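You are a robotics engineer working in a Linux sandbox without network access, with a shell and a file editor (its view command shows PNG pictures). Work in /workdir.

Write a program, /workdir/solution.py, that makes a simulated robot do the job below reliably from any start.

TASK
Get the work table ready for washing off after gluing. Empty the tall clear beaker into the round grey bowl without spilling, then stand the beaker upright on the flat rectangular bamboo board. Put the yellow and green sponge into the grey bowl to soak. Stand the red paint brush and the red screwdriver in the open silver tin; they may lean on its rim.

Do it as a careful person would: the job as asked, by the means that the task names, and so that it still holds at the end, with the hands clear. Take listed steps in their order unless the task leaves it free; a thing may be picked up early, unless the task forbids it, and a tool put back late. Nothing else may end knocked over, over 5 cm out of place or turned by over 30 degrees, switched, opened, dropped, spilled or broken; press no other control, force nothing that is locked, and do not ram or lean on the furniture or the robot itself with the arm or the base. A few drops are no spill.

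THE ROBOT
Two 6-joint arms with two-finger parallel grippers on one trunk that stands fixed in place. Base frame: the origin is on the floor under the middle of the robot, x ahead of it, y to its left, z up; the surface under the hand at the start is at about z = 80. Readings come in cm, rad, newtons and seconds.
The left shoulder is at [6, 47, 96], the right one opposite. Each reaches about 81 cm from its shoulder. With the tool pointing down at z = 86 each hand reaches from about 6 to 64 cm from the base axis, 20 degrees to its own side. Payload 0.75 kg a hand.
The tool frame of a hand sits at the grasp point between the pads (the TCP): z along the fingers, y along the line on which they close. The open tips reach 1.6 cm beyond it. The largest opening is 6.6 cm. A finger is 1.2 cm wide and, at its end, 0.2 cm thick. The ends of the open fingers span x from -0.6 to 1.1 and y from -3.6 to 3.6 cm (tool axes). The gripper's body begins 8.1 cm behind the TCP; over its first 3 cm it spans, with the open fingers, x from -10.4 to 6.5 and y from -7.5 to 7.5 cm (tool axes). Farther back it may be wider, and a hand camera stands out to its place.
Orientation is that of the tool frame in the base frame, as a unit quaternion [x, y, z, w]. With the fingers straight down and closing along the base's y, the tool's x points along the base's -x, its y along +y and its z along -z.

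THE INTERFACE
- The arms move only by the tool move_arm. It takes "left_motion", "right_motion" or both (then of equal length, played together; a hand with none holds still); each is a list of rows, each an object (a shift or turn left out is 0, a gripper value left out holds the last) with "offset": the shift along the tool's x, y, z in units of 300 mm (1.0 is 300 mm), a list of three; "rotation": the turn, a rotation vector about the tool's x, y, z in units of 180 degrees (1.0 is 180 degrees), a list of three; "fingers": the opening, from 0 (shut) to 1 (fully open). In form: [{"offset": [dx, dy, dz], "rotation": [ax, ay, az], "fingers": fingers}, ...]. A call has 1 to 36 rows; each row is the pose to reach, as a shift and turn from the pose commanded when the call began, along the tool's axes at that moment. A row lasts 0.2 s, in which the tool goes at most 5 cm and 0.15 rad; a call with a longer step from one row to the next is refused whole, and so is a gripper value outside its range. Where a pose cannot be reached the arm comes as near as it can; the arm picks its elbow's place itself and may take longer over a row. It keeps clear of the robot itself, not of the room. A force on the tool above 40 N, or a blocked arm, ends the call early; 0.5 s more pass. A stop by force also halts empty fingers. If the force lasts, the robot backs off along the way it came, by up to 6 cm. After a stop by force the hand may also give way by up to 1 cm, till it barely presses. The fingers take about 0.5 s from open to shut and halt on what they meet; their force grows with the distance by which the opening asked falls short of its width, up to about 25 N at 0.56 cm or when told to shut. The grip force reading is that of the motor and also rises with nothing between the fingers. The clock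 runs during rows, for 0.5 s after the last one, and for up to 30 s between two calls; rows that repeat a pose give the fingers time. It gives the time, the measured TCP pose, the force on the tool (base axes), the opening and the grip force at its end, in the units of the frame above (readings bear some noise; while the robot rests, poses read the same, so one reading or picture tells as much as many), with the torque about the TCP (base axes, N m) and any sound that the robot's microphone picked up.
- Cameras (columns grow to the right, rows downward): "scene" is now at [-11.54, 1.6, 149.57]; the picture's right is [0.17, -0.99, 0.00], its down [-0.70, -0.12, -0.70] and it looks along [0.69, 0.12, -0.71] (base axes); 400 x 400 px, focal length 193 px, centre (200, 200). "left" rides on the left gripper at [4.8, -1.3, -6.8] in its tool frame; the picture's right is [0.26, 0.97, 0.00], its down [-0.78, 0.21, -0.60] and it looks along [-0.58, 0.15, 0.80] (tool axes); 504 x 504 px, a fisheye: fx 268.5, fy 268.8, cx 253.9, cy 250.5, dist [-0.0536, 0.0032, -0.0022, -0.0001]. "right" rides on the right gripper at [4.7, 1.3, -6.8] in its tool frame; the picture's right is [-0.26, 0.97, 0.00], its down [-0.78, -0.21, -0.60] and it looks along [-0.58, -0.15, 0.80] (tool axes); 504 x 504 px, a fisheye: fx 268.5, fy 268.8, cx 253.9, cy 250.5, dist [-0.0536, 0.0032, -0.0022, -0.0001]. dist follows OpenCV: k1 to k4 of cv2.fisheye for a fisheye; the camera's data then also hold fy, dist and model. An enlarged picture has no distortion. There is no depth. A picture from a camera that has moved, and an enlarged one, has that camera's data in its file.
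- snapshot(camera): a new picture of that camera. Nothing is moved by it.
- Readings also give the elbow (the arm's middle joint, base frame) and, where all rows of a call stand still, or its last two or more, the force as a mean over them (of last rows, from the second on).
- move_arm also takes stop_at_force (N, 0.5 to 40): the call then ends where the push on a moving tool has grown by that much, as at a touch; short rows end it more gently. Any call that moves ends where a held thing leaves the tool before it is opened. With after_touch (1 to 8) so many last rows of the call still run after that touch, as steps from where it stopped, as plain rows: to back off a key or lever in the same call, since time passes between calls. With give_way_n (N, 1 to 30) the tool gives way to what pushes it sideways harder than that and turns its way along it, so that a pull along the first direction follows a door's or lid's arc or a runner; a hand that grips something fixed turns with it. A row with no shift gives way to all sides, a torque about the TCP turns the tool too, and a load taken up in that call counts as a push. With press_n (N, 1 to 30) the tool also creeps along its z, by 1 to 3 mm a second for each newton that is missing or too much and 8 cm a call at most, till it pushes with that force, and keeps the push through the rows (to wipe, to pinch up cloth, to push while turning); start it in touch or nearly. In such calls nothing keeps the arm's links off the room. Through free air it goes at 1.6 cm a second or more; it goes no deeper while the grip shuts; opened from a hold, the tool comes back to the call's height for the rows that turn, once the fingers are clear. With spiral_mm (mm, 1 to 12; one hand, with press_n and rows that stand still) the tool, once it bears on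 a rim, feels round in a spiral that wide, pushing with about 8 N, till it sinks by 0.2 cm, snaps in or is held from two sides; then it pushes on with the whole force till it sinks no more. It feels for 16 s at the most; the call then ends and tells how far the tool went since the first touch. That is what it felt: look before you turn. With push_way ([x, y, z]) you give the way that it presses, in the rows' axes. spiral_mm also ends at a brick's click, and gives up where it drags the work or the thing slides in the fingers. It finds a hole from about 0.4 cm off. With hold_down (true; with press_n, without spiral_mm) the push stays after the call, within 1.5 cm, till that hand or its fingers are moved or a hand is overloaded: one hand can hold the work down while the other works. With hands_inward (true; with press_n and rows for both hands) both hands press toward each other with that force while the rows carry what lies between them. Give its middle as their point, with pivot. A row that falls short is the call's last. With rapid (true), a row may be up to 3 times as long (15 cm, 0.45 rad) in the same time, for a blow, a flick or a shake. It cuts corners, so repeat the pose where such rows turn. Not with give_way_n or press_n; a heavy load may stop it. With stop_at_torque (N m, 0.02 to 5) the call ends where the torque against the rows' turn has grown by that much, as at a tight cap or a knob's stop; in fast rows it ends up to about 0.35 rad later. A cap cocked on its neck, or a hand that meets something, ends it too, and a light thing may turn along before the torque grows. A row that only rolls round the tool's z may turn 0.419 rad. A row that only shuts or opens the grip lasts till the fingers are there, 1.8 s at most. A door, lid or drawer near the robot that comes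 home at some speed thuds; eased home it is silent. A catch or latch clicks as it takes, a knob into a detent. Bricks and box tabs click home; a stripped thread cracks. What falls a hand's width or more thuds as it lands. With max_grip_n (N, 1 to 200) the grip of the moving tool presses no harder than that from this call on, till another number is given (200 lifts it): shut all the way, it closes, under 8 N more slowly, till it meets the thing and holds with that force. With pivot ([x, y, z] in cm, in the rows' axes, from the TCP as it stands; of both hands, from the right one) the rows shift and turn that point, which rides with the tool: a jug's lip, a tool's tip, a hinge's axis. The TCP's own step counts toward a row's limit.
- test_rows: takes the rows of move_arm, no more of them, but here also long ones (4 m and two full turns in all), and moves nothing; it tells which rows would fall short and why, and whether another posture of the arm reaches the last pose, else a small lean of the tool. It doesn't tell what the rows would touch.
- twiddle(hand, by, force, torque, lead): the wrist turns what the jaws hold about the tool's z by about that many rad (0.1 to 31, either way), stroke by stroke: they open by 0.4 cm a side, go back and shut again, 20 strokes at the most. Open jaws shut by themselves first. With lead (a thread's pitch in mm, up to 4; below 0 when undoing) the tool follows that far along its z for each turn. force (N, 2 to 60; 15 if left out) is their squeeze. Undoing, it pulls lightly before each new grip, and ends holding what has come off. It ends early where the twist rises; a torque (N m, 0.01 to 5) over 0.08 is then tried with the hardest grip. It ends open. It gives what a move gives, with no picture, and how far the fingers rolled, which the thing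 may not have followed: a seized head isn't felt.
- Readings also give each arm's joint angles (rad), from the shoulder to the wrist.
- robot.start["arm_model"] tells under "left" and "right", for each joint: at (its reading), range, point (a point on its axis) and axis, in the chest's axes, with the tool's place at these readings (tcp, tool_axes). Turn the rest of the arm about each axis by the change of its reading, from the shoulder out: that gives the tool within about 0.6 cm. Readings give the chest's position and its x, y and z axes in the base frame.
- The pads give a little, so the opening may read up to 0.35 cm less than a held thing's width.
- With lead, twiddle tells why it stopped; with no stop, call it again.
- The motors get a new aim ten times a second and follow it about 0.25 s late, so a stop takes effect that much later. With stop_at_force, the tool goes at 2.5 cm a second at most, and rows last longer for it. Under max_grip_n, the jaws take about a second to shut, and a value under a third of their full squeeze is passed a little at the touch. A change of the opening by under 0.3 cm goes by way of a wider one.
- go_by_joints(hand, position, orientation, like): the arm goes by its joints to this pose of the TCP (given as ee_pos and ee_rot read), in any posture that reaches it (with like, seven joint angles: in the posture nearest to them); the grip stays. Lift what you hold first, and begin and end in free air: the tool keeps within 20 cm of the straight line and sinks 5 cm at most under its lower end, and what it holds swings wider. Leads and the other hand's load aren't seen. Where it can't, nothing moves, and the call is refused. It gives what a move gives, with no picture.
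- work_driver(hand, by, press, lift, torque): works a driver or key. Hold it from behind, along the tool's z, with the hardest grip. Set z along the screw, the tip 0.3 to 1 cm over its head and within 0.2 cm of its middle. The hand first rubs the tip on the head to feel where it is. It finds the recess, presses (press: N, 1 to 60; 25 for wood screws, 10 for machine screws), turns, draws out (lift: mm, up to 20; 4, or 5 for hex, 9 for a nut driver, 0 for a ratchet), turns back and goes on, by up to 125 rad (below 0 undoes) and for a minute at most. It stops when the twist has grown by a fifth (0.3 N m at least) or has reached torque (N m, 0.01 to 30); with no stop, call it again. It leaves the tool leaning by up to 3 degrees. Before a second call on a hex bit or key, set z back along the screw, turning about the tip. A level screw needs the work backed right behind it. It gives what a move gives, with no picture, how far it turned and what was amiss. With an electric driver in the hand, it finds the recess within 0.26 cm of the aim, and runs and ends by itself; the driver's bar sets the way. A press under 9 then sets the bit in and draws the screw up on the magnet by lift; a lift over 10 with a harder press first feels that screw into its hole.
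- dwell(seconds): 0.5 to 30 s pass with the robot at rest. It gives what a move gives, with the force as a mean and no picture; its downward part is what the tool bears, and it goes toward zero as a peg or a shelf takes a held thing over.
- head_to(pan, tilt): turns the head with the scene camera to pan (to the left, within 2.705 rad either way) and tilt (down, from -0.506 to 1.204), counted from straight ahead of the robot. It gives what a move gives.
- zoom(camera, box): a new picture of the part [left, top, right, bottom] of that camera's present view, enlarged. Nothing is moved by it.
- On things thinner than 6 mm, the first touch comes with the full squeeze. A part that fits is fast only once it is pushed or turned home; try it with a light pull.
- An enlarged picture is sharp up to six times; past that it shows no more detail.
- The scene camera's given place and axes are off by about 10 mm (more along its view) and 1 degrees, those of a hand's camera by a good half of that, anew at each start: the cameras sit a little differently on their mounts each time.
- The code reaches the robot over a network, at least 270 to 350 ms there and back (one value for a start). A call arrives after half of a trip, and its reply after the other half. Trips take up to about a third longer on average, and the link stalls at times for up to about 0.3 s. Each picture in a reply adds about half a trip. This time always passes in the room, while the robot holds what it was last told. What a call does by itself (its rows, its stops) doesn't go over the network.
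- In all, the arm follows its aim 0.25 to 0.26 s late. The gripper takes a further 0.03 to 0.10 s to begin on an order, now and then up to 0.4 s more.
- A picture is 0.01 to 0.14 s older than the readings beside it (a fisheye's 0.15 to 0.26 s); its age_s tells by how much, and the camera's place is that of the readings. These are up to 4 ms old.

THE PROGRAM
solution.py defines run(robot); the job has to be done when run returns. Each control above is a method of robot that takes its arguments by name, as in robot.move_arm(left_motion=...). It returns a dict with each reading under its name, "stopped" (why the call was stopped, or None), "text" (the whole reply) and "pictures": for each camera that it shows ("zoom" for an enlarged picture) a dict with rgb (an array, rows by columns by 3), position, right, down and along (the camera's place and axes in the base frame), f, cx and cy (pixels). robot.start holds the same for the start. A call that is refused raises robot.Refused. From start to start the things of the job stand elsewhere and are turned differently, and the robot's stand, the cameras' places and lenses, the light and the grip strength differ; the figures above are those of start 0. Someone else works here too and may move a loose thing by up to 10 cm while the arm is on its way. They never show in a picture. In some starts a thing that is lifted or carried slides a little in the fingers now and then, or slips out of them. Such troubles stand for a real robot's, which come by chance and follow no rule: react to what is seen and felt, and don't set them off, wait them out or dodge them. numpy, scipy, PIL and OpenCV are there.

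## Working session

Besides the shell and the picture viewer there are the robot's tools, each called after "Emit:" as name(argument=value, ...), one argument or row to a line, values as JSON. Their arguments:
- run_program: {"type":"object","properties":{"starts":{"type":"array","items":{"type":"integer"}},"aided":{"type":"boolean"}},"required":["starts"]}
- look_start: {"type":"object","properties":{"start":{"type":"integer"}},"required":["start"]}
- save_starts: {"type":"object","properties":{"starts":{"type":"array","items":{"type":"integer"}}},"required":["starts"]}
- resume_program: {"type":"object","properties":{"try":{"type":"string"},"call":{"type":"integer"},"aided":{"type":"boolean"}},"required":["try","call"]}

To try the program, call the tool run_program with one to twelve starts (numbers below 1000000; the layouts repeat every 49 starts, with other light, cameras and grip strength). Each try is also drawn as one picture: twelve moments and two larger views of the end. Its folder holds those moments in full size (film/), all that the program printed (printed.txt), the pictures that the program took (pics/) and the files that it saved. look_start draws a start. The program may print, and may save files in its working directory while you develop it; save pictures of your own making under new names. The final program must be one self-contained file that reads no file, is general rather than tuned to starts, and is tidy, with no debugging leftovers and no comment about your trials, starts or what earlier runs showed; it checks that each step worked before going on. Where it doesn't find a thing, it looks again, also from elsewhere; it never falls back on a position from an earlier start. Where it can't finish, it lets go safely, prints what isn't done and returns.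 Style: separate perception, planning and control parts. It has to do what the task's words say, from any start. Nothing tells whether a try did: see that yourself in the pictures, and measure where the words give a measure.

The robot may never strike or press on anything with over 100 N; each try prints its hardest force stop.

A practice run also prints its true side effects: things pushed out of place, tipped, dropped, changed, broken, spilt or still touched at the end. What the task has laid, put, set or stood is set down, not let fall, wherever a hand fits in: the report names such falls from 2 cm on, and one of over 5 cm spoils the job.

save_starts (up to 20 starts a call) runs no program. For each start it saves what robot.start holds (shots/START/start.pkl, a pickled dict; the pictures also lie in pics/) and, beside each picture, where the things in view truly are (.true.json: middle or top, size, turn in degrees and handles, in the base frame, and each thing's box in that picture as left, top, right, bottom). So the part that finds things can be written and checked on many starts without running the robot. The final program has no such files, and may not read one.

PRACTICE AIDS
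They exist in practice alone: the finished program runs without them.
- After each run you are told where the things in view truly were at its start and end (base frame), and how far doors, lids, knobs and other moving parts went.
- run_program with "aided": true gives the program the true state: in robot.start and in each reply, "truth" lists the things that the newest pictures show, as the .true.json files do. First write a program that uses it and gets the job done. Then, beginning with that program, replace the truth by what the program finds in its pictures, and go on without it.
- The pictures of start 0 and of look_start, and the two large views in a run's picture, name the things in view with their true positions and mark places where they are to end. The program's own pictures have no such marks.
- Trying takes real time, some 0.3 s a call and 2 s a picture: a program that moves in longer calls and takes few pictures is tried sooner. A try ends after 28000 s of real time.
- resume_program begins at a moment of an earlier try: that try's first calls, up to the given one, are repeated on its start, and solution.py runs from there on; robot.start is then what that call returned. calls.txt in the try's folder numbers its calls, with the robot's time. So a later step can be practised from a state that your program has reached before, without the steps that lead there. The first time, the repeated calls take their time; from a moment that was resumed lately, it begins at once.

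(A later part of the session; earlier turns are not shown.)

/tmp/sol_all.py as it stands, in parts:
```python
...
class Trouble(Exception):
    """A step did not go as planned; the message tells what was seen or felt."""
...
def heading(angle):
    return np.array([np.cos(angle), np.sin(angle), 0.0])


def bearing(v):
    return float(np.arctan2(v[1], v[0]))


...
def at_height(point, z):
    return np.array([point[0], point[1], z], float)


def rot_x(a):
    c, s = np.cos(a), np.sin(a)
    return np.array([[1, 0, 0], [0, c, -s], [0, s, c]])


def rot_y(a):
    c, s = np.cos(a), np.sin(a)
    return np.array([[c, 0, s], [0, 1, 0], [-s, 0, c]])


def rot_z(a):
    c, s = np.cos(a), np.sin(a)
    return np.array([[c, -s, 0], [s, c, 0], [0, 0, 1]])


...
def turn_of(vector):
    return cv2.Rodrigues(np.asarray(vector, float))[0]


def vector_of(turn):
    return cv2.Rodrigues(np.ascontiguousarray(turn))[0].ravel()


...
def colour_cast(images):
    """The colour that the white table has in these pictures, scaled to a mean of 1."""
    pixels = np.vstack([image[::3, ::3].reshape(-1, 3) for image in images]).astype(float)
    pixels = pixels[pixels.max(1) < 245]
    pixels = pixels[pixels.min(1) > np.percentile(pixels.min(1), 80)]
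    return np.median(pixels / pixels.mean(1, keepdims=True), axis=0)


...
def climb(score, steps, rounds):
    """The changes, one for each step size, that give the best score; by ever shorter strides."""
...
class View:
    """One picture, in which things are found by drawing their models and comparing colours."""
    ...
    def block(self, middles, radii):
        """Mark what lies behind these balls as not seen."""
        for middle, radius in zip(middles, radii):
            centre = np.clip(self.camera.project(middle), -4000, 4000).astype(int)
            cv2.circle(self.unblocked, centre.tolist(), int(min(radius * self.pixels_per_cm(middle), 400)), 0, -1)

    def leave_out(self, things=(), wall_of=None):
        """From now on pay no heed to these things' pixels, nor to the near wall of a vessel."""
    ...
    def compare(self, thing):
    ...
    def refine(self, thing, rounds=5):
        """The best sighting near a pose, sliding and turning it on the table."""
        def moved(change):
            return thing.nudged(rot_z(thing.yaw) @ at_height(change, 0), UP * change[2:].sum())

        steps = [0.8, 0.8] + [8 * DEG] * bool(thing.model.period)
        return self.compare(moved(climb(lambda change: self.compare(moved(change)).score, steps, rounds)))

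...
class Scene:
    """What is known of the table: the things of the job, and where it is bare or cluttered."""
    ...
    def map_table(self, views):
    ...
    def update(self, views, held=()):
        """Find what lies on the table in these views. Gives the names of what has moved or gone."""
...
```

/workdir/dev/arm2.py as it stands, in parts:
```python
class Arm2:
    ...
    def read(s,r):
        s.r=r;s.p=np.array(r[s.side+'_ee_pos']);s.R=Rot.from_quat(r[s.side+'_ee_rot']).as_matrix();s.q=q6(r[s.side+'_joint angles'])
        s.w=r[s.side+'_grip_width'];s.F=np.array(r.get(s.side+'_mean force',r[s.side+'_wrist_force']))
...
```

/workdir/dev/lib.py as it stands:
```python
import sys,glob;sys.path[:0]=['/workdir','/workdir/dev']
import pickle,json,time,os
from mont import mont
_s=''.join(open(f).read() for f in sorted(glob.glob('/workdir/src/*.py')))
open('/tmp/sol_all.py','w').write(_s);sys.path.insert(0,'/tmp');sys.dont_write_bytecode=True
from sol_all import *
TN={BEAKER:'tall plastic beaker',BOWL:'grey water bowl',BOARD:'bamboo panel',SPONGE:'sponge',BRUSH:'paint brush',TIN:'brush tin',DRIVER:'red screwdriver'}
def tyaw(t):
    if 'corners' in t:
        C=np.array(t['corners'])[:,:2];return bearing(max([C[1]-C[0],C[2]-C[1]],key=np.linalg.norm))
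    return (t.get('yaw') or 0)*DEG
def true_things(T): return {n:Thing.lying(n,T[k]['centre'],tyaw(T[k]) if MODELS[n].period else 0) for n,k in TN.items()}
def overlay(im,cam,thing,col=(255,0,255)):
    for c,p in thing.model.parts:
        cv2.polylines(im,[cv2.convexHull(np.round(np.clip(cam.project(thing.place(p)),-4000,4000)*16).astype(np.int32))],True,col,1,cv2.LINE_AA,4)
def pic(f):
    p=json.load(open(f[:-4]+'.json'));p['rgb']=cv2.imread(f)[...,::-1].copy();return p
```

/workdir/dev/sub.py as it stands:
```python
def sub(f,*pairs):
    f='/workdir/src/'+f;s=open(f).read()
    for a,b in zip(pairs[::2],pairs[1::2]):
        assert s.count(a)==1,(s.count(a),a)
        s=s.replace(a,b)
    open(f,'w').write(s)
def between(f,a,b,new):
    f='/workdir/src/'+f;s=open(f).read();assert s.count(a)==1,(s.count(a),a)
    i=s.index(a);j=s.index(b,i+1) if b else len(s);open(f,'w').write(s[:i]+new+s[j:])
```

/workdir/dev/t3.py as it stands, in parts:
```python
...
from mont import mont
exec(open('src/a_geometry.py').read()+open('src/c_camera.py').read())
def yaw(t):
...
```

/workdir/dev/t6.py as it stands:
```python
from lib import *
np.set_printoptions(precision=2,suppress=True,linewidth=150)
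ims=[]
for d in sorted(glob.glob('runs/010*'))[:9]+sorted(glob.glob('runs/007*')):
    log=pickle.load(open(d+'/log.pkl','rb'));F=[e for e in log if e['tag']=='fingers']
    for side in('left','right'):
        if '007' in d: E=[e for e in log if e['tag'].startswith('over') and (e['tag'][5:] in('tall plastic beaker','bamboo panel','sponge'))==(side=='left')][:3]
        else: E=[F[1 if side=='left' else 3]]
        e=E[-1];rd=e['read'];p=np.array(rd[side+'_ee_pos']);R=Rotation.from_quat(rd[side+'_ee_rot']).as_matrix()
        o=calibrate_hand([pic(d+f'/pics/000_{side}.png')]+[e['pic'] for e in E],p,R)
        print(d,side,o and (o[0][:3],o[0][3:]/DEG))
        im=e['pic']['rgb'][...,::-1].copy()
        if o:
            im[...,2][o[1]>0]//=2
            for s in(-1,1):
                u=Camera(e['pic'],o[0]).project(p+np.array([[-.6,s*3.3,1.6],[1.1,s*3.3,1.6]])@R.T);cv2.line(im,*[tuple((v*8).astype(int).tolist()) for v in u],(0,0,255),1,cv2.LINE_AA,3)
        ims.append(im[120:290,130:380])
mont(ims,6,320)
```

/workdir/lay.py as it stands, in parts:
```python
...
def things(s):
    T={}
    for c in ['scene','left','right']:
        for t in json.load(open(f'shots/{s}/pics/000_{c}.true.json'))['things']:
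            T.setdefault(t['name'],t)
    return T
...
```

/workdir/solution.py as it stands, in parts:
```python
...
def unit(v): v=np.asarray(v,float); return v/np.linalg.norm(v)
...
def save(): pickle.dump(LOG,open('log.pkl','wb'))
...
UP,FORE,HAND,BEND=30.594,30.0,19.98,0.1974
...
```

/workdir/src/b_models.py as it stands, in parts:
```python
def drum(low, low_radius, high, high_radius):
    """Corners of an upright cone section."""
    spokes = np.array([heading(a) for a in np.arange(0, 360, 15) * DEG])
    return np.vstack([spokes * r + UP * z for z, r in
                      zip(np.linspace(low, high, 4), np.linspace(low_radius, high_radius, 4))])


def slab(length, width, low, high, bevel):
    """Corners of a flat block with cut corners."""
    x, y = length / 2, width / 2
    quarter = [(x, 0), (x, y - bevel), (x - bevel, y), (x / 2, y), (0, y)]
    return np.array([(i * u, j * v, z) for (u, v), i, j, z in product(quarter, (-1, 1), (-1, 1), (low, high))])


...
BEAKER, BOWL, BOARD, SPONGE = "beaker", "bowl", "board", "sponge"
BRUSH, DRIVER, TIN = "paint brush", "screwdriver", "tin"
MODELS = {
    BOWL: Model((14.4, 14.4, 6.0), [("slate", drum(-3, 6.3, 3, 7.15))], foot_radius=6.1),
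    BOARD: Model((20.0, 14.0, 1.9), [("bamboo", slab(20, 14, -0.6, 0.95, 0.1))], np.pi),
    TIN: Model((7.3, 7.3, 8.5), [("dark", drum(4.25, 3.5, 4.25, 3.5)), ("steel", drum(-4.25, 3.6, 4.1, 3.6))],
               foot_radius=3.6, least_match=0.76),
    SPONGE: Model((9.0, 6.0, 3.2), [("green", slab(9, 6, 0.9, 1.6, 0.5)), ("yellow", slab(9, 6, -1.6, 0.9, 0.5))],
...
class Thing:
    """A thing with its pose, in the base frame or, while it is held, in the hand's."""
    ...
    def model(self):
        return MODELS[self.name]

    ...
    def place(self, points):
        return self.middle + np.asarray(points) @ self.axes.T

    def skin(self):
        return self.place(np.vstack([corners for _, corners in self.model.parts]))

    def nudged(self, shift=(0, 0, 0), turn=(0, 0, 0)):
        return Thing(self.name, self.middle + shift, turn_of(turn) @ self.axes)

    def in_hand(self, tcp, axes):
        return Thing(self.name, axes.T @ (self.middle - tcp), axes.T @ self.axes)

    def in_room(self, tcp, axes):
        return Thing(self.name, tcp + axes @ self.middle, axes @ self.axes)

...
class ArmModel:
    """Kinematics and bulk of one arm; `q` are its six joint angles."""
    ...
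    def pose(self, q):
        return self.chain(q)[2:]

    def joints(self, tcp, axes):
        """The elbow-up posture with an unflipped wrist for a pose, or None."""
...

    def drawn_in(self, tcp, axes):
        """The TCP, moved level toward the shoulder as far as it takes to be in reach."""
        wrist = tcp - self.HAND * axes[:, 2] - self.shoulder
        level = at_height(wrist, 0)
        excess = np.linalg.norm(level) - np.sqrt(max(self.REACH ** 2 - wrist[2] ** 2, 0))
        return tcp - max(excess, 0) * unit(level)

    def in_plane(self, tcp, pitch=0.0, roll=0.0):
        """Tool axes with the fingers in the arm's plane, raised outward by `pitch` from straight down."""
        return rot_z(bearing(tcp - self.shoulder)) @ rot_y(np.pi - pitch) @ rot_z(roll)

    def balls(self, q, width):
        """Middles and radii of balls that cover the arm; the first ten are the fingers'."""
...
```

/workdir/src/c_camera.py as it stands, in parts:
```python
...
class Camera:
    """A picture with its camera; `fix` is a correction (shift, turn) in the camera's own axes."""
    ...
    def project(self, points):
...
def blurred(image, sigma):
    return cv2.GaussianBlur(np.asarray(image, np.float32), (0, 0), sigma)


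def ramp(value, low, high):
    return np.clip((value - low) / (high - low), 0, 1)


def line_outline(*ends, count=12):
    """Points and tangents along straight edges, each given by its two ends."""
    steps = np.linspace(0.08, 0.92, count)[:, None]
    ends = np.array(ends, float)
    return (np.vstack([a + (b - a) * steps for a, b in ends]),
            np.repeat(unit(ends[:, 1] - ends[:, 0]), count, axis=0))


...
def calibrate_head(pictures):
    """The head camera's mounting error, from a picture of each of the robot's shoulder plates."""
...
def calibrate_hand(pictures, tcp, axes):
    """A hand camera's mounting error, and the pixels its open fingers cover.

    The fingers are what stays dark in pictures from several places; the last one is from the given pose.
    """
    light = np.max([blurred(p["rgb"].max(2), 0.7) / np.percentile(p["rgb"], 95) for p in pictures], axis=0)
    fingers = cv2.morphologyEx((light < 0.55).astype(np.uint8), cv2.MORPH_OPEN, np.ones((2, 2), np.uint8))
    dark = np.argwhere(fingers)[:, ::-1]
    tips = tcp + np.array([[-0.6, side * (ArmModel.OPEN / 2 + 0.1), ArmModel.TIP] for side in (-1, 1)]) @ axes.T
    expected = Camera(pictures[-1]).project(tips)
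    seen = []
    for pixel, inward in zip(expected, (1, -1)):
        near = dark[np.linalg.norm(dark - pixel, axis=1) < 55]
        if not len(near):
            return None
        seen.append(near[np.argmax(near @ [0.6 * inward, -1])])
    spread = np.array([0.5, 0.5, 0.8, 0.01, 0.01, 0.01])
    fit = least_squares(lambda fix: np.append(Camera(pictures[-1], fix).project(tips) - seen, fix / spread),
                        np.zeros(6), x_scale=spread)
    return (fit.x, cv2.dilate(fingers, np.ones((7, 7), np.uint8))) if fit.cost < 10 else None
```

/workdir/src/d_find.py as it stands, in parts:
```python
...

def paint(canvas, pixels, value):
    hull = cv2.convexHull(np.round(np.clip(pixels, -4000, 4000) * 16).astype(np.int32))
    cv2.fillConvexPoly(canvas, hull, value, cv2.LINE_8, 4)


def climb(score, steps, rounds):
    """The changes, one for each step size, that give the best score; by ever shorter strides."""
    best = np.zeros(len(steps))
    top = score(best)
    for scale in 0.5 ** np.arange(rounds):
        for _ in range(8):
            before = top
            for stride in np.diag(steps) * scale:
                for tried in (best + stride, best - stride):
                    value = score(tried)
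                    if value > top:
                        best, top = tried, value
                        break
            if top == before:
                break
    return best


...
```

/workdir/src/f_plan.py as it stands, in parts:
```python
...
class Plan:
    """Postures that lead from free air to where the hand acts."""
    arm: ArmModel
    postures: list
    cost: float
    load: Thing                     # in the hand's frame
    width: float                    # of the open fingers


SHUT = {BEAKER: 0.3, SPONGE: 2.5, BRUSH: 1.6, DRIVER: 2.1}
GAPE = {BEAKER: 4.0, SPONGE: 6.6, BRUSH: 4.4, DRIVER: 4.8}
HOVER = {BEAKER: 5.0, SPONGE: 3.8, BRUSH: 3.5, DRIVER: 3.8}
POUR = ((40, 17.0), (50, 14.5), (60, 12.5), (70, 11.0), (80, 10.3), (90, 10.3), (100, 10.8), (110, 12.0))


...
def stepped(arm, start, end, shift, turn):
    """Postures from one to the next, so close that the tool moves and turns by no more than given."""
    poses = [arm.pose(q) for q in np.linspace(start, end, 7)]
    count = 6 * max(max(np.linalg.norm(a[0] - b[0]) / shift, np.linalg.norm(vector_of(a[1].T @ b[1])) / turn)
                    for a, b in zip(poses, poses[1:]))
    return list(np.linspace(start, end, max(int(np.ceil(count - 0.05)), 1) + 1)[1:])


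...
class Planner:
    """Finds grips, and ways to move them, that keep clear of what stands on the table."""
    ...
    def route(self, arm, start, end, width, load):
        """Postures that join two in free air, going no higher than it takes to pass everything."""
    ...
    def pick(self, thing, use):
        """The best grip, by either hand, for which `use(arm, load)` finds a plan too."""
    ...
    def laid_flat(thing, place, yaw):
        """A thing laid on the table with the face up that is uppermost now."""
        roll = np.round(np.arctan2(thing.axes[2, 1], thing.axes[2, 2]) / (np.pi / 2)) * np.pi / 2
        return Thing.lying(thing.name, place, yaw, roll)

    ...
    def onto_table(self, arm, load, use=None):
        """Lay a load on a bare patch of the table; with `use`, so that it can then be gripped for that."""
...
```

View /workdir/pics/a.png

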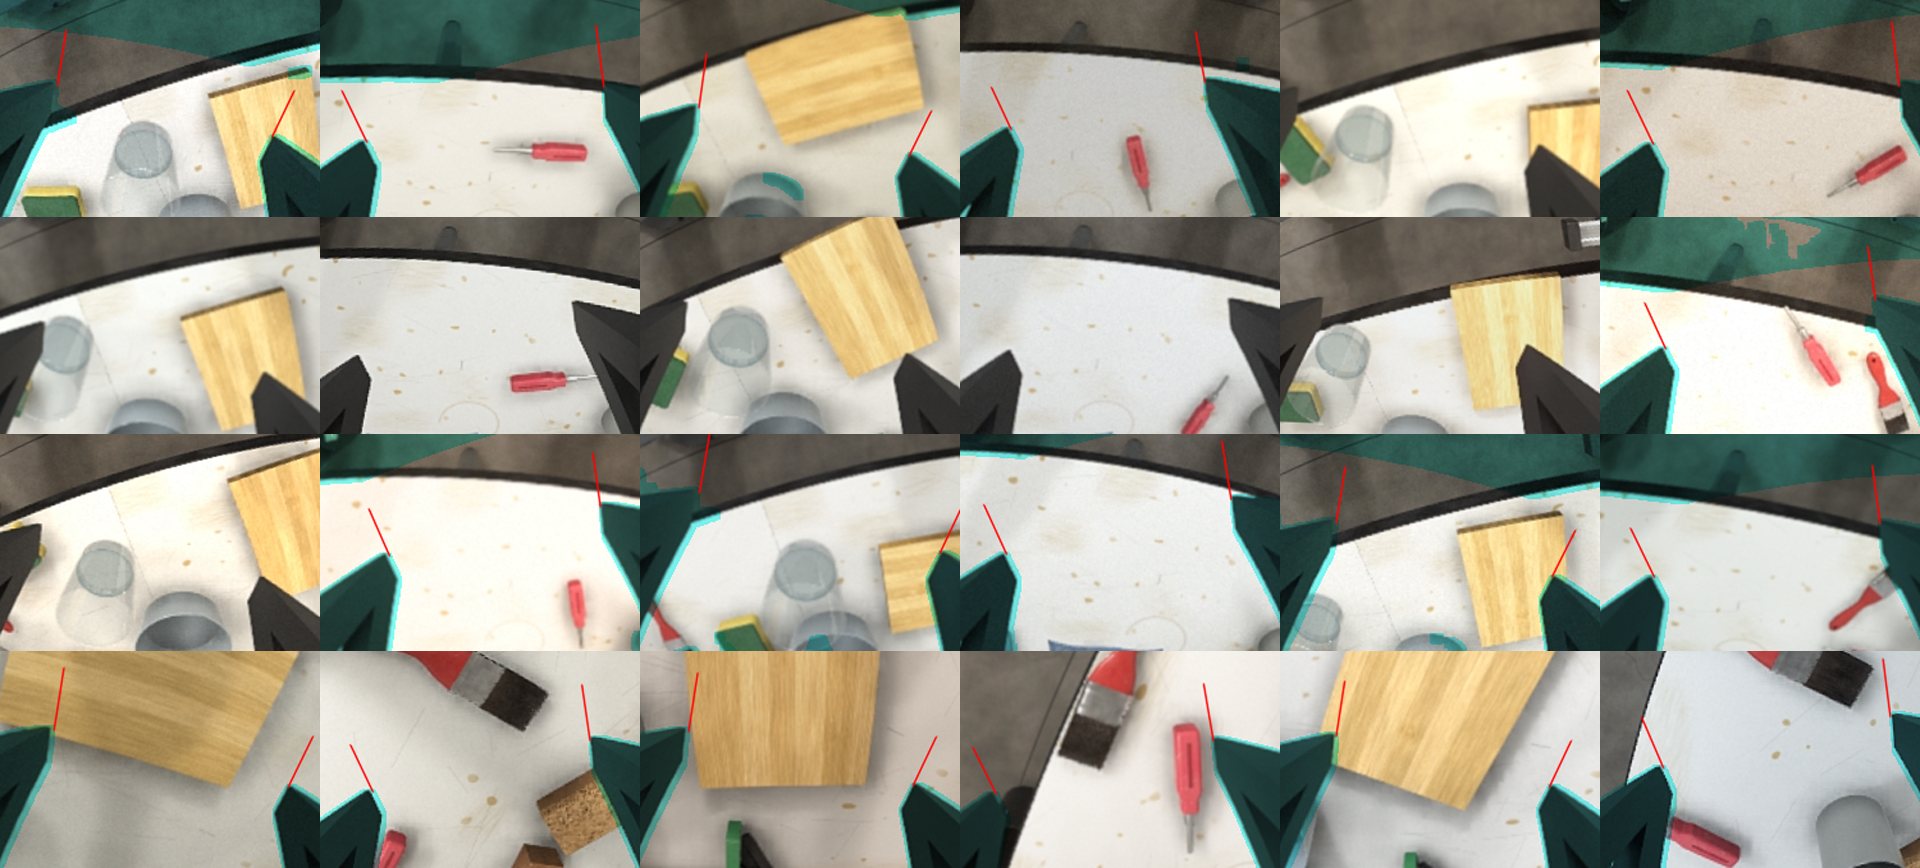

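```bash
cd /workdir/dev && python3 - <<'EOF'
from sub import *
between('c_camera.py','    light = np.max([blurred(p',None,'''    light = np.max([blurred(p["rgb"].max(2) / np.percentile(p["rgb"], 95), 0.7) for p in pictures], axis=0)
    dark = ramp(light, 0.7, 0.3).astype(np.float32)
    camera, half, reach = Camera(pictures[-1]), 16, 55
    tips, seen = [], []
    for side in (-1, 1):
        wedge = tcp + (np.array([[0.6, 3.3, 1.6], [-0.6, 3.3, 1.6], [1.3, 4.0, -0.5]]) * [1, side, 1]) @ axes.T
        pixels = camera.project(wedge)
        template = np.zeros((2 * half + 1,) * 2, np.float32)
        paint(template, 2 * (pixels - pixels[0]) + half, 1)
        patch = cv2.getRectSubPix(dark, (2 * (half + reach) + 1,) * 2, pixels[0].tolist())
        misfit, _, best, _ = cv2.minMaxLoc(cv2.matchTemplate(patch, template, cv2.TM_SQDIFF))
        if misfit > 0.05 * template.size:
            return None
        tips.append(wedge[0])
        seen.append(pixels[0] + best - reach)
    spread = np.array([0.5, 0.5, 0.8, 0.01, 0.01, 0.01])
    fit = least_squares(lambda fix: np.append(Camera(pictures[-1], fix).project(tips) - seen, fix / spread),
                        np.zeros(6), x_scale=spread)
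    return (fit.x, cv2.dilate(dark, np.ones((5, 5), np.uint8)) > 0.6) if fit.cost < 14 else None
''')
s=open('../src/d_find.py').read();i=s.index('def paint');j=s.index('def climb');p=s[i:j]
open('../src/d_find.py','w').write(s[:i]+s[j:])
sub('c_camera.py','def line_outline',p+'def line_outline')
EOF
cd .. && sed -i 's/\[1.1,s\*3.3,1.6\]\])@R.T);cv2.line(im,\*\[tuple((v\*8).astype(int).tolist()) for v in u\]/[.6,s*3.3,1.6],[1.3,s*4,-.5]])@R.T);cv2.polylines(im,[(u*8).astype(np.int32)],False/' dev/t6.py && python3 dev/t6.py | cut -c6-70
```

```text
010_start101 left (array([-0.08,  0.14, -0.17]), array([ 0.03,  0
010_start101 right (array([-0.17, -0.16,  0.51]), array([ 0.05, -
010_start107 left (array([-0.04, -0.48, -0.54]), array([ 0.09, -0
010_start107 right (array([ 0.27,  0.44, -1.23]), array([-0.07,  
010_start110 left (array([ 0.52, -0.14,  0.63]), array([ 0.08,  0
010_start110 right (array([-0.39, -0.01,  1.16]), array([ 0.07, -
010_start116 left (array([ 0.07, -0.41, -0.27]), array([ 0.11,  0
010_start116 right (array([ 0.48,  0.15, -0.29]), array([0.02, 0.
010_start119 left None
010_start119 right (array([-0.19,  0.22, -0.22]), array([-0.02, -
010_start121 left (array([ 0.54,  0.46, -0.98]), array([-0.08,  0
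010_start121 right (array([-0.38,  0.19, -0.66]), array([-0.  , -
010_start131 left (array([ 0.32, -0.03, -0.2 ]), array([ 0.04,  0
010_start131 right (array([-0.42,  0.44, -0.37]), array([-0.09, -
010_start135 left (array([-0.5 ,  0.55,  1.2 ]), array([-0.11, -0
010_start135 right (array([0.05, 0.49, 0.28]), array([-0.06, -0.1
010_start137 left (array([-0.04, -0.01, -0.18]), array([ 0.09,  0
010_start137 right (array([-0.27, -0.17,  0.13]), array([ 0.06, -
007_start0 left (array([-0.24,  0.1 ,  0.68]), array([ 0.02,  0.0
007_start0 right (array([-0.11,  0.15, -0.09]), array([ 0.  , -0.
007_start1 left (array([-0.06,  0.09,  0.31]), array([-0.01, -0. 
007_start1 right (array([ 0.6 ,  0.03, -0.  ]), array([0.01, 0.11
007_start34 left (array([-0.11,  0.1 , -0.32]), array([-0.02, -0.
007_start34 right (array([-0.43,  0.71,  0.46]), array([-0.18, -0
```

View /workdir/pics/a.png

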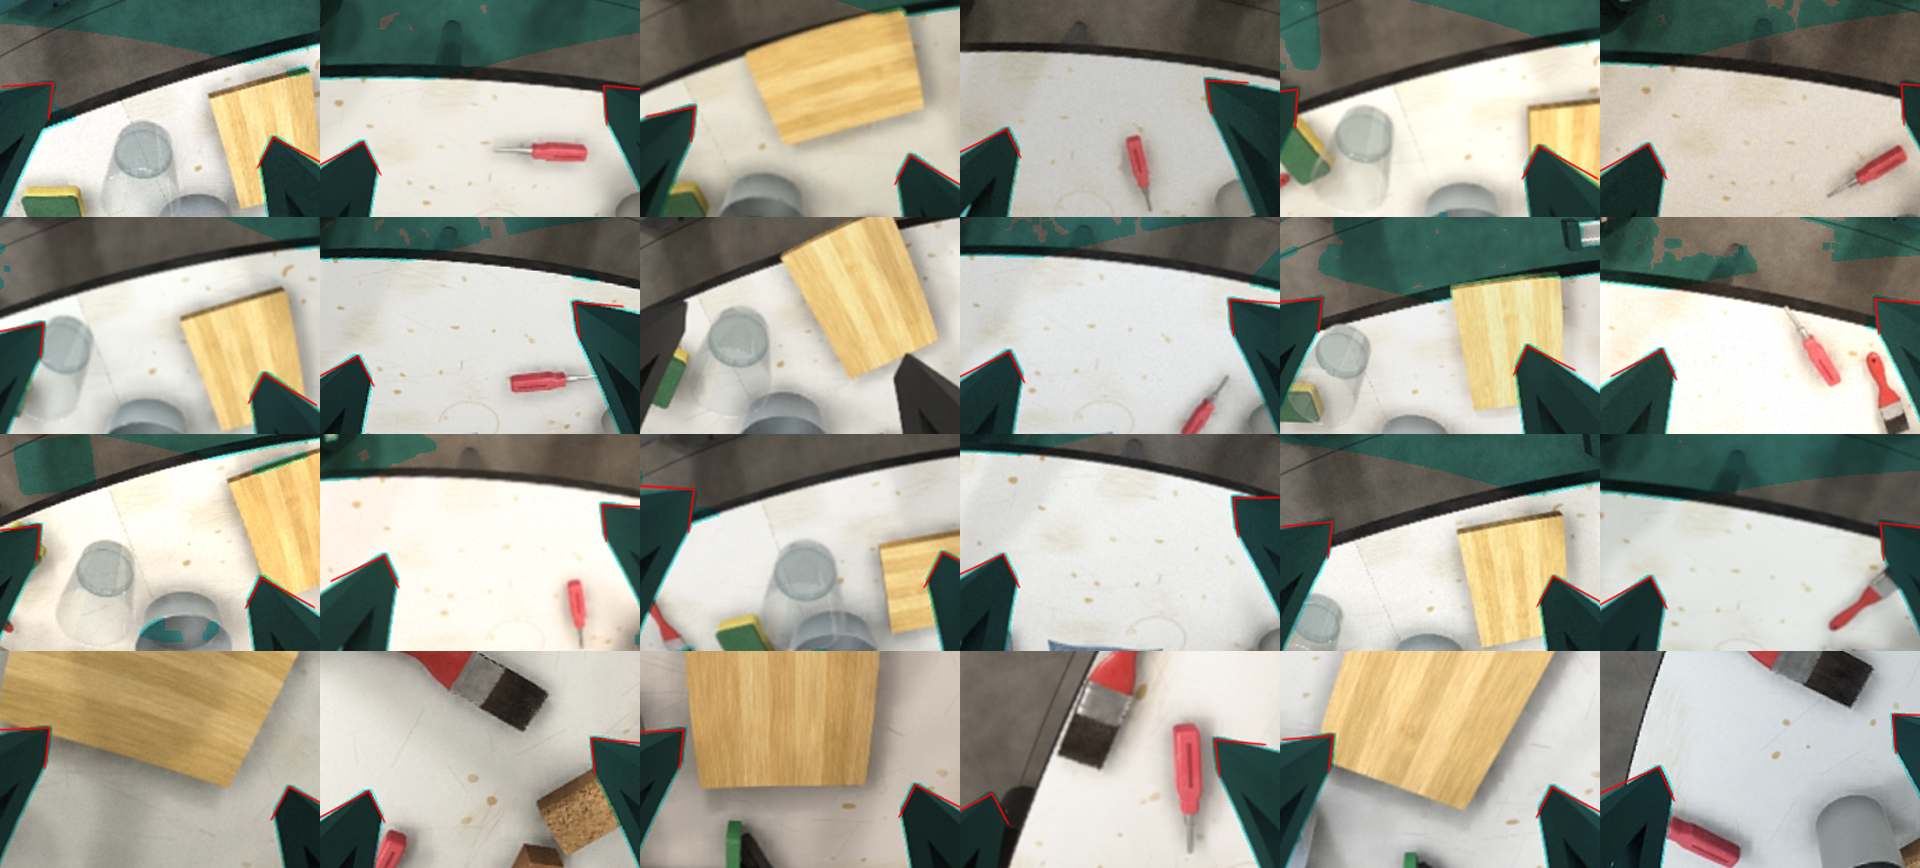

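```bash
cd /workdir && cat > src/e_z_eyes.py <<'EOF'


class Eyes:
    """Takes the pictures, and turns them into views in which the robot's own arms are masked."""
    TILES = [(49.0, y, TABLE) for y in (45, 15, -15, -45)]

    def __init__(self, robot, arms):
        self.robot = robot
        self.arms = arms
        self.wide = self.fix = self.cast = None
        self.hand_pictures = {arm.side: [robot.start["pictures"][arm.side]] for arm in arms}

    def turn_head(self, pan, tilt):
        self.robot.head_to(pan=pan, tilt=tilt)
        self.wide = Camera(self.robot.snapshot(camera="scene")["pictures"]["scene"])
        self.fix = calibrate_head({arm.side: self.zoom((2, 40 * arm.model.mirror, 83), 0.33) for arm in self.arms})

    def zoom(self, point, spread):
        half = int(spread * self.wide.focal[0])
        size = np.array(self.wide.rgb.shape[1::-1])
        u, v = np.clip(self.wide.project(point), half, size - half).astype(int).tolist()
        return self.robot.zoom(camera="scene", box=[u - half, v - half, u + half, v + half])["pictures"]["zoom"]

    def head_views(self, points, spread=0.25):
        pictures = [self.zoom(point, spread) for point in points]
        if self.cast is None:
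            self.cast = colour_cast([picture["rgb"] for picture in pictures])
        views = [View(Camera(picture, self.fix), self.cast) for picture in pictures]
        for view, arm in product(views, self.arms):
            middles, radii = arm.model.balls(arm.q, arm.width)
            view.block(middles, 1.15 * radii + 0.4)
        return views

    def hand_view(self, arm):
        """The view between a hand's fully open fingers, true to their tips; None if these aren't made out."""
        picture = self.robot.snapshot(camera=arm.side)["pictures"][arm.side]
        self.hand_pictures[arm.side].append(picture)
        found = calibrate_hand(self.hand_pictures[arm.side], arm.tcp, arm.axes)
        if found is None:
            return None
        view = View(Camera(picture, found[0]), colour_cast([picture["rgb"]]))
        view.unblocked[found[1]] = 0
        return view


def sight_near(view, thing, shift, turn):
    """The best sighting of a thing free in space, which is likely within `shift` and `turn` of its pose."""
    spread = np.concatenate([shift, turn])

    def moved(change):
        return thing.nudged(thing.axes @ change[:3], thing.axes @ change[3:])

    def score(change):
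        return view.compare(moved(change)).score - 0.004 * np.log1p((change / spread) ** 2).sum()

    return view.compare(moved(climb(score, spread, 5)))


def sight_held(view, load, tcp, axes):
    """Where a held tool is, which may have slid or swung between the fingers."""
    spread = np.array([0.6, 0.4, 0.5, 3 * DEG, 6 * DEG, 3 * DEG])

    def moved(change):
        turn = turn_of(change[3:])
        return Thing(load.name, turn @ load.middle + change[:3], turn @ load.axes).in_room(tcp, axes)

    def score(change):
        return view.compare(moved(change)).score - 0.012 * np.log1p((change / spread) ** 2).sum()

    start = max((np.array([slide, 0, 0, 0, swing * DEG, 0]) for slide, swing in
                 product((-1, 0, 1), range(-42, 43, 6))), key=score)
    return view.compare(moved(start + climb(lambda change: score(start + change), spread, 4)))


def sight_in_tin(view, name, tin):
    """The best sighting of a tool that stands on the tin's floor and leans on its rim."""
    length, _, thickness = MODELS[name].size

    def standing(toward, back, aside, spin):
        foot = at_height(tin.middle + rot_z(toward) @ np.clip([-back, aside, 0], -3.2, 3.2), TABLE + 0.3)
        rest = at_height(tin.middle + heading(toward) * (tin.half[0] - 0.4 - thickness / 2), tin.top)
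        way = unit(rest - foot)
        axes = rot_z(bearing(way)) @ rot_y(np.pi / 2 + np.arccos(way[2])) @ rot_x(spin)
        return view.compare(Thing(name, foot + way * length / 2, axes))

    starts = product(np.arange(0, 360, 15) * DEG, (-1.5, 0, 1.5, 3), (0,), (0, np.pi / 2))
    starts = sorted(map(np.array, starts), key=lambda start: -standing(*start).score)[:4]
    return max((standing(*start + climb(lambda change: standing(*start + change).score, [0.15, 0.8, 0.8, 0.4], 3))
                for start in starts), key=lambda sighting: sighting.score)


def share_of_bowl(view, bowl):
    """How much of the bowl's opening shows the sponge's colours."""
    radius, _, rim = bowl.half
    opening = np.zeros_like(view.unblocked)
    paint(opening, view.camera.project(bowl.place(drum(rim, radius, rim, radius))), 1)
    opening &= view.unblocked
    return ((view.colours["green"] + view.colours["yellow"]) * opening).sum() / (np.count_nonzero(opening) + 1)


def paling_by(view, beaker, board):
    """How much paler the board is seen through the empty beaker, if that stands there, than beside it."""
    top, through = np.zeros((2, *view.unblocked.shape), np.uint8)
    paint(top, view.camera.project(board.place(slab(19, 13, 0.95, 0.95, 0.1))), 1)
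    paint(through, view.camera.project(beaker.skin()), 1)
    top &= view.unblocked
    tints = [view.colours["tint"][(top > 0) & (through == inside)] for inside in (1, 0)]
    return 1 - np.median(tints[0]) / np.median(tints[1]) if min(map(len, tints)) > 100 else 0.0
EOF
cat > src/g_control.py <<'EOF'


# ======================================================================================
# Control
# ======================================================================================

BRISK, STEADY, SLOW, POURING = (2.6, 0.11), (1.5, 0.06), (0.6, 0.04), (0.5, 0.013)     # cm and rad a row


class Arm:
    """Drives one soft arm through postures, making up for its joints' friction and sag."""

    def __init__(self, robot, side):
        self.robot = robot
        self.side = side
        self.model = ArmModel(side)
        self.read(robot.start)
        self.aim = self.q                       # the posture that the arm is meant to have
        self.command = self.tcp, self.axes      # the pose that it was last told
        self.way = np.zeros(6)                  # the direction in which each joint last turned
        self.load = None                        # what it holds, in the hand's frame
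        rest = np.array([24.0, 36.0 if side == "left" else -40.0, 114.0])
        self.rest = self.model.joints(rest, self.model.in_plane(rest))

    def read(self, reply):
        self.tcp = np.array(reply[f"{self.side}_ee_pos"], float)
        self.axes = Rotation.from_quat(reply[f"{self.side}_ee_rot"]).as_matrix()
        self.q = np.delete(np.array(reply[f"{self.side}_joint angles"], float), 2)
        self.width = reply[f"{self.side}_grip_width"]

    @property
    def aimed(self):
        return self.model.pose(self.aim)

    @property
    def held(self):
        return self.load.in_room(self.tcp, self.axes)

    @property
    def empty(self):
        return self.load is None or self.width < 0.3 * SHUT[self.load.name]

    def jump(self, q):
        """Go to a posture through free air, which also makes the commanded pose known."""
        tcp, axes = self.model.pose(q)
        reply = self.robot.go_by_joints(hand=self.side, position=tcp.tolist(), like=np.insert(q, 2, 0).tolist(),
                                        orientation=Rotation.from_matrix(axes).as_quat().tolist())
        self.way, self.aim, self.command = np.sign(q - self.aim), q, (tcp, axes)
        self.check(reply)

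    def lead(self):
        """How far each joint's command has to be ahead of its aim."""
        tcp, axes = self.aimed
        reach = np.linalg.norm((tcp - 12 * axes[:, 2] - self.model.shoulder)[:2])
        friction = np.array([4, 8 + 0.32 * reach, 11, 4, 5, 4]) / 1000
        sag = np.array([0, 0.78 * (reach - 14), 7, -3, 1, 0]) / 1000
        return friction * self.way - sag

    def play(self, postures, fingers=None, **options):
        for first in range(0, len(postures), 36):
            origin, frame = self.command
            rows = []
            for q in postures[first:first + 36]:
                self.way, self.aim = np.clip(self.way + (q - self.aim) / 0.004, -1, 1), q
                tcp, axes = self.command = self.model.pose(q + self.lead())
                rows.append({"offset": (frame.T @ (tcp - origin) / 30).tolist(),
                             "rotation": (vector_of(frame.T @ axes) / np.pi).tolist(),
                             **({} if fingers is None else {"fingers": float(fingers)})})
            self.check(self.robot.move_arm(**{f"{self.side}_motion": rows}, **options))

    def check(self, reply):
        self.read(reply)
        astray = np.linalg.norm(self.tcp - self.aimed[0])
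        if reply["stopped"] or "out of reach" in reply["text"]:
            self.aim, self.command = self.q, (self.tcp, self.axes)
            raise Trouble(f"the {self.side} arm stopped: {reply['stopped'] or 'out of reach'}")
        if astray > 3:
            raise Trouble(f"the {self.side} hand is {astray:.1f} cm from where it was sent")
        if self.load is not None and self.empty:
            raise Trouble(f"the {self.load.name} is no longer between the fingers")

    def move(self, postures, pace, width=None):
        """Go through these postures; the fingers open to `width` on the way."""
        fine = np.array([self.aim] + [q for a, b in zip([self.aim, *postures], postures)
                                      for q in stepped(self.model, a, b, pace[0] / 4, pace[1] / 4)])
        rows = np.linspace(0, len(fine) - 1, (len(fine) + 2) // 4 + 1)[1:].round().astype(int)
        self.play(list(fine[rows]), None if width is None else width / ArmModel.OPEN)

    def shift(self, offset, pace=SLOW):
        """Move the hand in a straight line, drawing it in where that leaves its reach."""
        tcp, axes = self.aimed
        postures = []
        for share in np.linspace(0, 1, int(np.linalg.norm(offset) / 2) + 2)[1:]:
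            postures.append(self.model.joints(self.model.drawn_in(tcp + share * offset, axes, 0.5), axes))
            if postures[-1] is None:
                raise Trouble(f"the {self.side} arm is at the end of its travel")
        self.move(postures, pace)

    def touch_down(self, depth):
        """Sink in short steps, by `depth` at most, till the hand stops following. Tells whether it did."""
        usual = self.tcp[2] - self.aimed[0][2]
        for _ in range(int(round(depth / 0.3))):
            self.shift(-0.3 * UP, (0.15, 0.04))
            lag = self.tcp[2] - self.aimed[0][2]
            if lag > usual + 0.33:
                return True
            usual = min(usual + 0.03, lag)
        return False

    def grip(self, load, force):
        self.play([self.aim] * 5, 0.0, max_grip_n=force)
        self.play([self.aim] * 2)
        self.load = load
        if self.empty:
            raise Trouble(f"the fingers shut without the {load.name} between them")

    def open(self, width):
        """Let go, easing the fingers apart."""
        self.load = None
        self.play([self.aim] * 2, min(self.width + 0.8, width) / ArmModel.OPEN)
        self.play([self.aim] * 3, width / ArmModel.OPEN, max_grip_n=200)
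EOF
cat > src/h_job.py <<'EOF'


# ======================================================================================
# The job
# ======================================================================================

class Job:
    TRIES = 5
    SQUEEZE = {BEAKER: 200, SPONGE: 9, BRUSH: 200, DRIVER: 200}

    def __init__(self, robot):
        self.robot = robot
        self.arms = {side: Arm(robot, side) for side in ("left", "right")}
        self.eyes = Eyes(robot, list(self.arms.values()))
        self.scene = Scene()
        self.planner = Planner(self.scene, [arm.model for arm in self.arms.values()])

    # ---- looking ----

    def look(self, points):
        """Look at these places and bring the scene up to date. Gives the views and what has moved."""
        views = self.eyes.head_views(points)
        return views, self.scene.update(views, [arm.held for arm in self.arms.values() if arm.load])

    def survey(self):
        self.scene.map_table(self.look(Eyes.TILES)[0])

    def need(self, *names):
        """See to it that these things are found, looking again with the arms aside and the head turned."""
        for head in (None, None, (0.12, 0.95), (-0.12, 0.95), (0.0, 1.0)):
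            if all(name in self.scene.things for name in names):
                return
            for arm in self.arms.values():
                self.step_aside(arm)
            if head:
                self.eyes.turn_head(*head)
            self.survey()
        missing = [name for name in names if name not in self.scene.things]
        if missing:
            raise Trouble("not found: the " + " and the ".join(missing))

    def unmoved(self, name):
        """Whether this thing and its neighbours are still where the plan takes them to be."""
        return not self.look([self.scene.things[name].middle])[1]

    # ---- moving ----

    def travel(self, arm, q, width=None):
        way = self.planner.route(arm.model, arm.aim, q, width or arm.width, arm.load)
        arm.move(way, STEADY if arm.load else BRISK, width)

    def step_aside(self, arm):
        """Take an arm out of the view of the table; a load keeps its slant."""
        if arm.load is None:
            goal = arm.rest
        else:
            tcp, axes = arm.model.pose(np.append(arm.rest[0], arm.aim[1:]))
            goal = arm.model.joints(arm.model.pose(arm.rest)[0] + at_height(ArmModel.HAND * axes[:, 2], 0), axes)
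        if goal is not None and np.abs(goal - arm.aim).max() > 0.01:
            self.travel(arm, goal, None if arm.load else ArmModel.OPEN)

    def bring(self, arm, use, target):
        """Carry the load to the first posture of its plan, following the target if that is moved."""
        for _ in range(self.TRIES):
            self.need(target)
            plan = use(arm.model, arm.load)
            if plan is None:
                raise Trouble(f"the {target} can't be reached with the {arm.load.name} as it is held")
            self.travel(arm, plan.postures[0])
            if self.unmoved(target):
                return plan
        raise Trouble(f"the {target} keeps moving")

    def take(self, name, use):
        """Get a thing into a hand in a way that suits `use`, laying it down elsewhere first if need be."""
        def nearer(model, load):
            return self.planner.onto_table(model, load, use)

        for _ in range(2 * self.TRIES):
            for arm in self.arms.values():
                if arm.load and use(arm.model, arm.load):
                    return arm
                if arm.load:
                    self.lay_down(arm, nearer(arm.model, arm.load))
            self.need(name)
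            thing = self.scene.things[name]
            plan = self.planner.pick(thing, use) or self.planner.pick(thing, nearer)
            if plan is None:
                raise Trouble(f"there is no free grip on the {name}")
            self.pick_up(thing, plan)
        raise Trouble(f"the {name} keeps moving")

    def pick_up(self, thing, plan):
        """Grip and lift a thing, unless something is seen to have moved on the way to it."""
        arm, name = self.arms[plan.arm.side], thing.name
        for other in self.arms.values():
            if other is not arm:
                self.step_aside(other)
        high, low = plan.split(HOVER[name])
        self.travel(arm, high[0], plan.width)
        if not self.unmoved(name):
            return
        if name == SPONGE:
            self.eyes.hand_view(arm)
        arm.move(high[1:], STEADY)
        if not self.unmoved(name) or (name == SPONGE and not self.straddle(arm, thing, plan)):
            arm.move(high[::-1], STEADY)
            return
        if name in (BRUSH, DRIVER):
            arm.shift((0.9 - HOVER[name]) * UP)
            arm.touch_down(2.1)
        else:
            arm.shift(-HOVER[name] * UP)
        arm.grip(plan.load, self.SQUEEZE[name])
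        del self.scene.things[name]
        arm.shift(HOVER[name] * UP)
        arm.move(high[-2::-1], STEADY)

    def straddle(self, arm, thing, plan):
        """Centre the open fingers over a thing that only just fits between them. Tells whether it is there."""
        wanted = plan.arm.pose(plan.postures[-1])[0] - thing.middle
        across = heading(thing.yaw + np.pi / 2)
        for _ in range(5):
            view = self.eyes.hand_view(arm)
            if view is None:
                break
            seen = sight_near(view, view.refine(thing, 2).thing, [0.8, 0.8, 0.4], np.array([3, 3, 5]) * DEG)
            miss = (seen.thing.middle + wanted - arm.tcp) @ across
            if seen.match < 0.35 or abs(miss) > 2:
                return False
            if abs(miss) < 0.13:
                break
            arm.shift(miss * across)
        return True

    def let_go(self, arm, plan, press):
        """Lower the load by its plan till it rests (`press` cm beyond at most) and open. Gives its pose."""
        arm.move(plan.split(2.0)[0][1:], STEADY)
        arm.shift((plan.arm.pose(plan.postures[-1])[0][2] + 1.5 - arm.aimed[0][2]) * UP)
        arm.touch_down(1.5 + press)
        thing = self.scene.things[arm.load.name] = arm.held
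        arm.open(plan.width)
        return thing

    def lay_down(self, arm, plan):
        if plan is None:
            raise Trouble(f"there is no free place to lay the {arm.load.name} down")
        self.travel(arm, plan.postures[0])
        thing = self.let_go(arm, plan, 0.6)
        self.scene.things[thing.name] = self.planner.laid_flat(thing, thing.middle, thing.yaw)
        arm.move(plan.postures[-2::-1], STEADY)
        self.step_aside(arm)
        del self.scene.things[thing.name]
        self.survey()

    def confirm(self, arm, name, holder, check):
        """Check in a picture that a thing is where it was put, with the arm aside if it is not seen at once."""
        self.scene.stowed[name] = holder
        for _ in range(2):
            views, _ = self.look([self.scene.things[holder].middle])
            if holder in self.scene.things and check(views[0], self.scene.things[holder]):
                return
            self.step_aside(arm)
            self.need(holder)
        del self.scene.stowed[name], self.scene.things[name]
        raise Trouble(f"the {name} is not seen at the {holder}")

    # ---- the steps ----

    def get_ready(self):
        for arm in self.arms.values():
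            arm.jump(arm.rest)
        self.eyes.turn_head(0.0, 1.0)
        self.survey()

    def empty_beaker(self):
        self.need(BOWL, BOARD)
        arm = self.take(BEAKER, self.planner.pour_and_stand)
        plan = self.bring(arm, self.planner.pour, BOWL)
        arm.move(plan.postures[1:3], SLOW)
        if not self.unmoved(BOWL):
            arm.move(plan.postures[1::-1], SLOW)
            raise Trouble("the bowl was moved")
        arm.move(plan.postures[3:], POURING)
        arm.play([arm.aim] * 10)
        upended = arm.held.axes[2, 2] < -0.2
        arm.move(plan.postures[-2::-1], (1.0, 0.05))
        if not upended:
            raise Trouble("the beaker was not tipped far enough to run empty")

    def stand_beaker(self):
        arm = self.take(BEAKER, self.planner.onto_board)
        plan = self.bring(arm, self.planner.onto_board, BOARD)
        self.let_go(arm, plan, 1.2)
        arm.move(plan.postures[-2::-1], (1.0, 0.05))
        self.confirm(arm, BEAKER, BOARD, lambda view, board: paling_by(view, self.scene.things[BEAKER], board) > 0.12)

    def soak_sponge(self):
        self.need(BOWL)
        arm = self.take(SPONGE, self.planner.into_bowl)
        plan = self.bring(arm, self.planner.into_bowl, BOWL)
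        self.let_go(arm, plan, 0.0)
        arm.move(plan.postures[-2::-1], STEADY)
        self.confirm(arm, SPONGE, BOWL, lambda view, bowl: share_of_bowl(view, bowl) > 0.12)

    def stand_tool(self, name):
        def in_tin(view, tin):
            view.leave_out([self.scene.things[other] for other, holder in self.scene.stowed.items()
                            if holder == TIN and other != name], wall_of=tin)
            seen = sight_in_tin(view, name, tin)
            self.scene.things[name] = seen.thing
            return seen.match > 0.45 and seen.seen > 0.15

        self.need(TIN)
        arm = self.take(name, self.planner.into_tin)
        self.bring(arm, self.planner.into_tin, TIN)
        seen = sight_held(self.eyes.head_views([arm.held.middle], 0.17)[0], arm.load, arm.tcp, arm.axes)
        if seen.match > 0.5 and seen.seen > 0.3:
            arm.load = seen.thing.in_hand(arm.tcp, arm.axes)
        plan = self.bring(arm, self.planner.into_tin, TIN)
        self.let_go(arm, plan, 0.3)
        arm.shift(-5 * unit(arm.axes[:, 2] - 0.3 * UP))
        arm.shift(10 * UP, STEADY)
        self.confirm(arm, name, TIN, in_tin)

    # ---- when a step fails ----

    def recover(self):
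        """Get the hands up and free, and find out anew what lies where."""
        for arm in self.arms.values():
            if arm.empty and np.abs(arm.aim - arm.rest).max() > 0.01:
                if arm.load:
                    arm.open(GAPE[arm.load.name])
                arm.shift(np.clip(TABLE + 20 - arm.tcp[2], 0, 11) * UP, STEADY)
                self.step_aside(arm)
        if self.eyes.fix is not None:
            self.survey()

    def attempt(self, action):
        try:
            action()
            return True
        except (Trouble, self.robot.Refused) as trouble:
            print(f"Trouble: {trouble}.")
            return False

    def clear_hand(self, arm):
        if arm.load:
            self.lay_down(arm, self.planner.onto_table(arm.model, arm.load))
        self.step_aside(arm)

    def run(self):
        steps = [("look over the table", self.get_ready),
                 ("empty the beaker into the bowl", self.empty_beaker),
                 ("stand the beaker on the board", self.stand_beaker),
                 ("put the sponge into the bowl", self.soak_sponge),
                 ("stand the paint brush in the tin", lambda: self.stand_tool(BRUSH)),
                 ("stand the screwdriver in the tin", lambda: self.stand_tool(DRIVER))]
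        tries = 0
        while steps and tries < self.TRIES:
            if self.attempt(steps[0][1]):
                steps, tries = steps[1:], 0
            else:
                tries += 1
                self.attempt(self.recover)
        for arm in self.arms.values():
            self.attempt(lambda: self.clear_hand(arm))
        print("Not done: " + "; ".join(title for title, _ in steps) + "." if steps else "The job is done.")


def run(robot):
    Job(robot).run()
EOF
cd dev && python3 - <<'EOF'
from sub import *
sub('b_models.py','def drawn_in(self, tcp, axes):','def drawn_in(self, tcp, axes, stretch=0.0):','max(self.REACH ** 2 - wrist','max((self.REACH + stretch) ** 2 - wrist')
sub('f_plan.py','''    width: float                    # of the open fingers
''','''    width: float                    # of the open fingers

    def split(self, height):
        """The postures down to this height above the last one, and the rest."""
        heights = np.array([self.arm.pose(q)[0][2] for q in self.postures])
        count = np.count_nonzero(heights - heights[-1] > height - 0.01)
        return self.postures[:count], self.postures[count:]
''')
EOF
cd .. && cat > dev/trace.py <<'EOF'


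# ---------------- development trace (not part of the final program) ----------------
import sys as _sys, time as _time
np.set_printoptions(precision=2, suppress=True, linewidth=200)
_L = open("trace.txt", "w")
def _say(*a): print(*a, file=_L, flush=True)
_N = [0]; _T = {}
_TN={BEAKER:'tall plastic beaker',BOWL:'grey water bowl',BOARD:'bamboo panel',SPONGE:'sponge',BRUSH:'paint brush',TIN:'brush tin',DRIVER:'red screwdriver'}
def _true(n):
    t=_T.get(_TN[n]); return t and (t['centre'],t.get('yaw'),t.get('tilt'),t.get('foot_top_z'))
def _draw(view, things, tag):
    im = view.camera.rgb[..., ::-1].copy(); im[..., 0][view.unblocked == 0] |= 64
    for t in things:
        for c, p in t.model.parts:
            cv2.polylines(im, [cv2.convexHull(np.round(np.clip(view.camera.project(t.place(p)), -4000, 4000) * 16).astype(np.int32))], True, (255, 255, 0), 1, cv2.LINE_AA, 4)
    _N[0] += 1; cv2.imwrite("v%02d_%s.jpg" % (_N[0], tag), im); return "v%02d" % _N[0]
def _wrap(owner, name, after, before=None):
    get = owner.get if isinstance(owner, dict) else lambda n: getattr(owner, n)
    old = get(name)
    def new(*a, **k):
        if before: before(*a, **k)
        r = old(*a, **k)
        if after: after(r, *a, **k)
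        return r
    owner.__setitem__(name, new) if isinstance(owner, dict) else setattr(owner, name, new)
def _stack():
    f, out = _sys._getframe(2), []
    while f and f.f_code.co_name != "attempt":
        if f.f_code.co_name not in ("new", "play", "<lambda>", "check"): out.append(f.f_code.co_name)
        f = f.f_back
    return "<".join(out[:3])
def _chk(s, r):
    s.read(r); p, R = s.aimed
    extra = [l for l in r['text'].split('\n') if not l.startswith(('left_', 'right_', 'chest', 'head', 'clock', 'left joints', 'right joints'))]
    _say("  m", s.side[0], r['clock'], _stack(), p.round(1), 'err', (s.tcp - p).round(2), 'F', np.round(r[s.side + '_wrist_force']), 'w', s.width, r[s.side + '_grasp_force'], 'q', s.q[3:].round(2), r['stopped'] or '', extra or '')
_wrap(Arm, "check", None, _chk)
def _upd(r, s, views, held=()):
    _say("look", _stack(), [_draw(v, list(s.things.values()) + list(held), "look") for v in views][0], [(n, s.things[n].middle.round(1).tolist(), round(s.things[n].yaw / DEG)) if n in s.things else (n, None) for n in r] or '')
    for t in held: _T and _say("   held", t.name, t.middle, _true(t.name))
_wrap(Scene, "update", _upd)
def _sight(tag):
    def f(r, view, *a): _say(tag, _draw(view, [r.thing], tag), r.thing.name, 'match %.2f seen %.2f' % (r.match, r.seen), r.thing.middle, 'yaw %.0f tilt %.0f' % (r.thing.yaw / DEG, np.arccos(r.thing.axes[2, 2]) / DEG), r.thing.axes[:, 0], ('tip shift', r.thing.place([7,0,0]) - a[0].in_room(*a[1:]).place([7,0,0])) if tag == 'held' else '', _true(r.thing.name) or '')
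    return f
for _n, _t in (("sight_near", "near"), ("sight_held", "held"), ("sight_in_tin", "tin")): _wrap(globals(), _n, _sight(_t))
for _n in ("share_of_bowl", "paling_by"): _wrap(globals(), _n, lambda r, *a, n=_n: _say(n, round(float(r), 2)))
_wrap(globals(), "calibrate_head", lambda r, *a: np.save("fix.npy", r))
_wrap(globals(), "calibrate_hand", lambda r, *a: r is None and _say("no hand calibration"))
_wrap(Arm, "touch_down", lambda r, s, d: _say("touch", r, s.tcp[2], s.load and round(s.held.skin()[:, 2].min(), 2)))
_wrap(Job, "pick_up", None, lambda s, t, p: _say("PICK", t.name, p.arm.side, 'cost %.1f' % p.cost, 'lean', (np.arcsin(p.arm.pose(p.postures[-1])[1][2, :2]) / DEG).round()))
_wrap(Trouble, "__init__", lambda r, s, m: _say("TROUBLE", m))
class _Spy:
    def __init__(s, r): s._r = r
    def __getattr__(s, n):
        v = getattr(s._r, n)
        if n not in ("zoom", "snapshot"): return v
        def call(**k):
            r = v(**k); _T.clear(); _T.update({t['name']: t for t in r.get('truth') or []}); return r
        return call
_run = run
def run(robot): _run(_Spy(robot))
EOF
cat > build.sh <<'EOF'
#!/bin/sh
cd /workdir; cat src/*.py > solution.py; [ "$1" = final ] || cat dev/trace.py $1 >> solution.py; python3 -m py_compile solution.py && wc -l solution.py
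EOF
chmod +x build.sh; ./build.sh
```

```text
1500 solution.py
```

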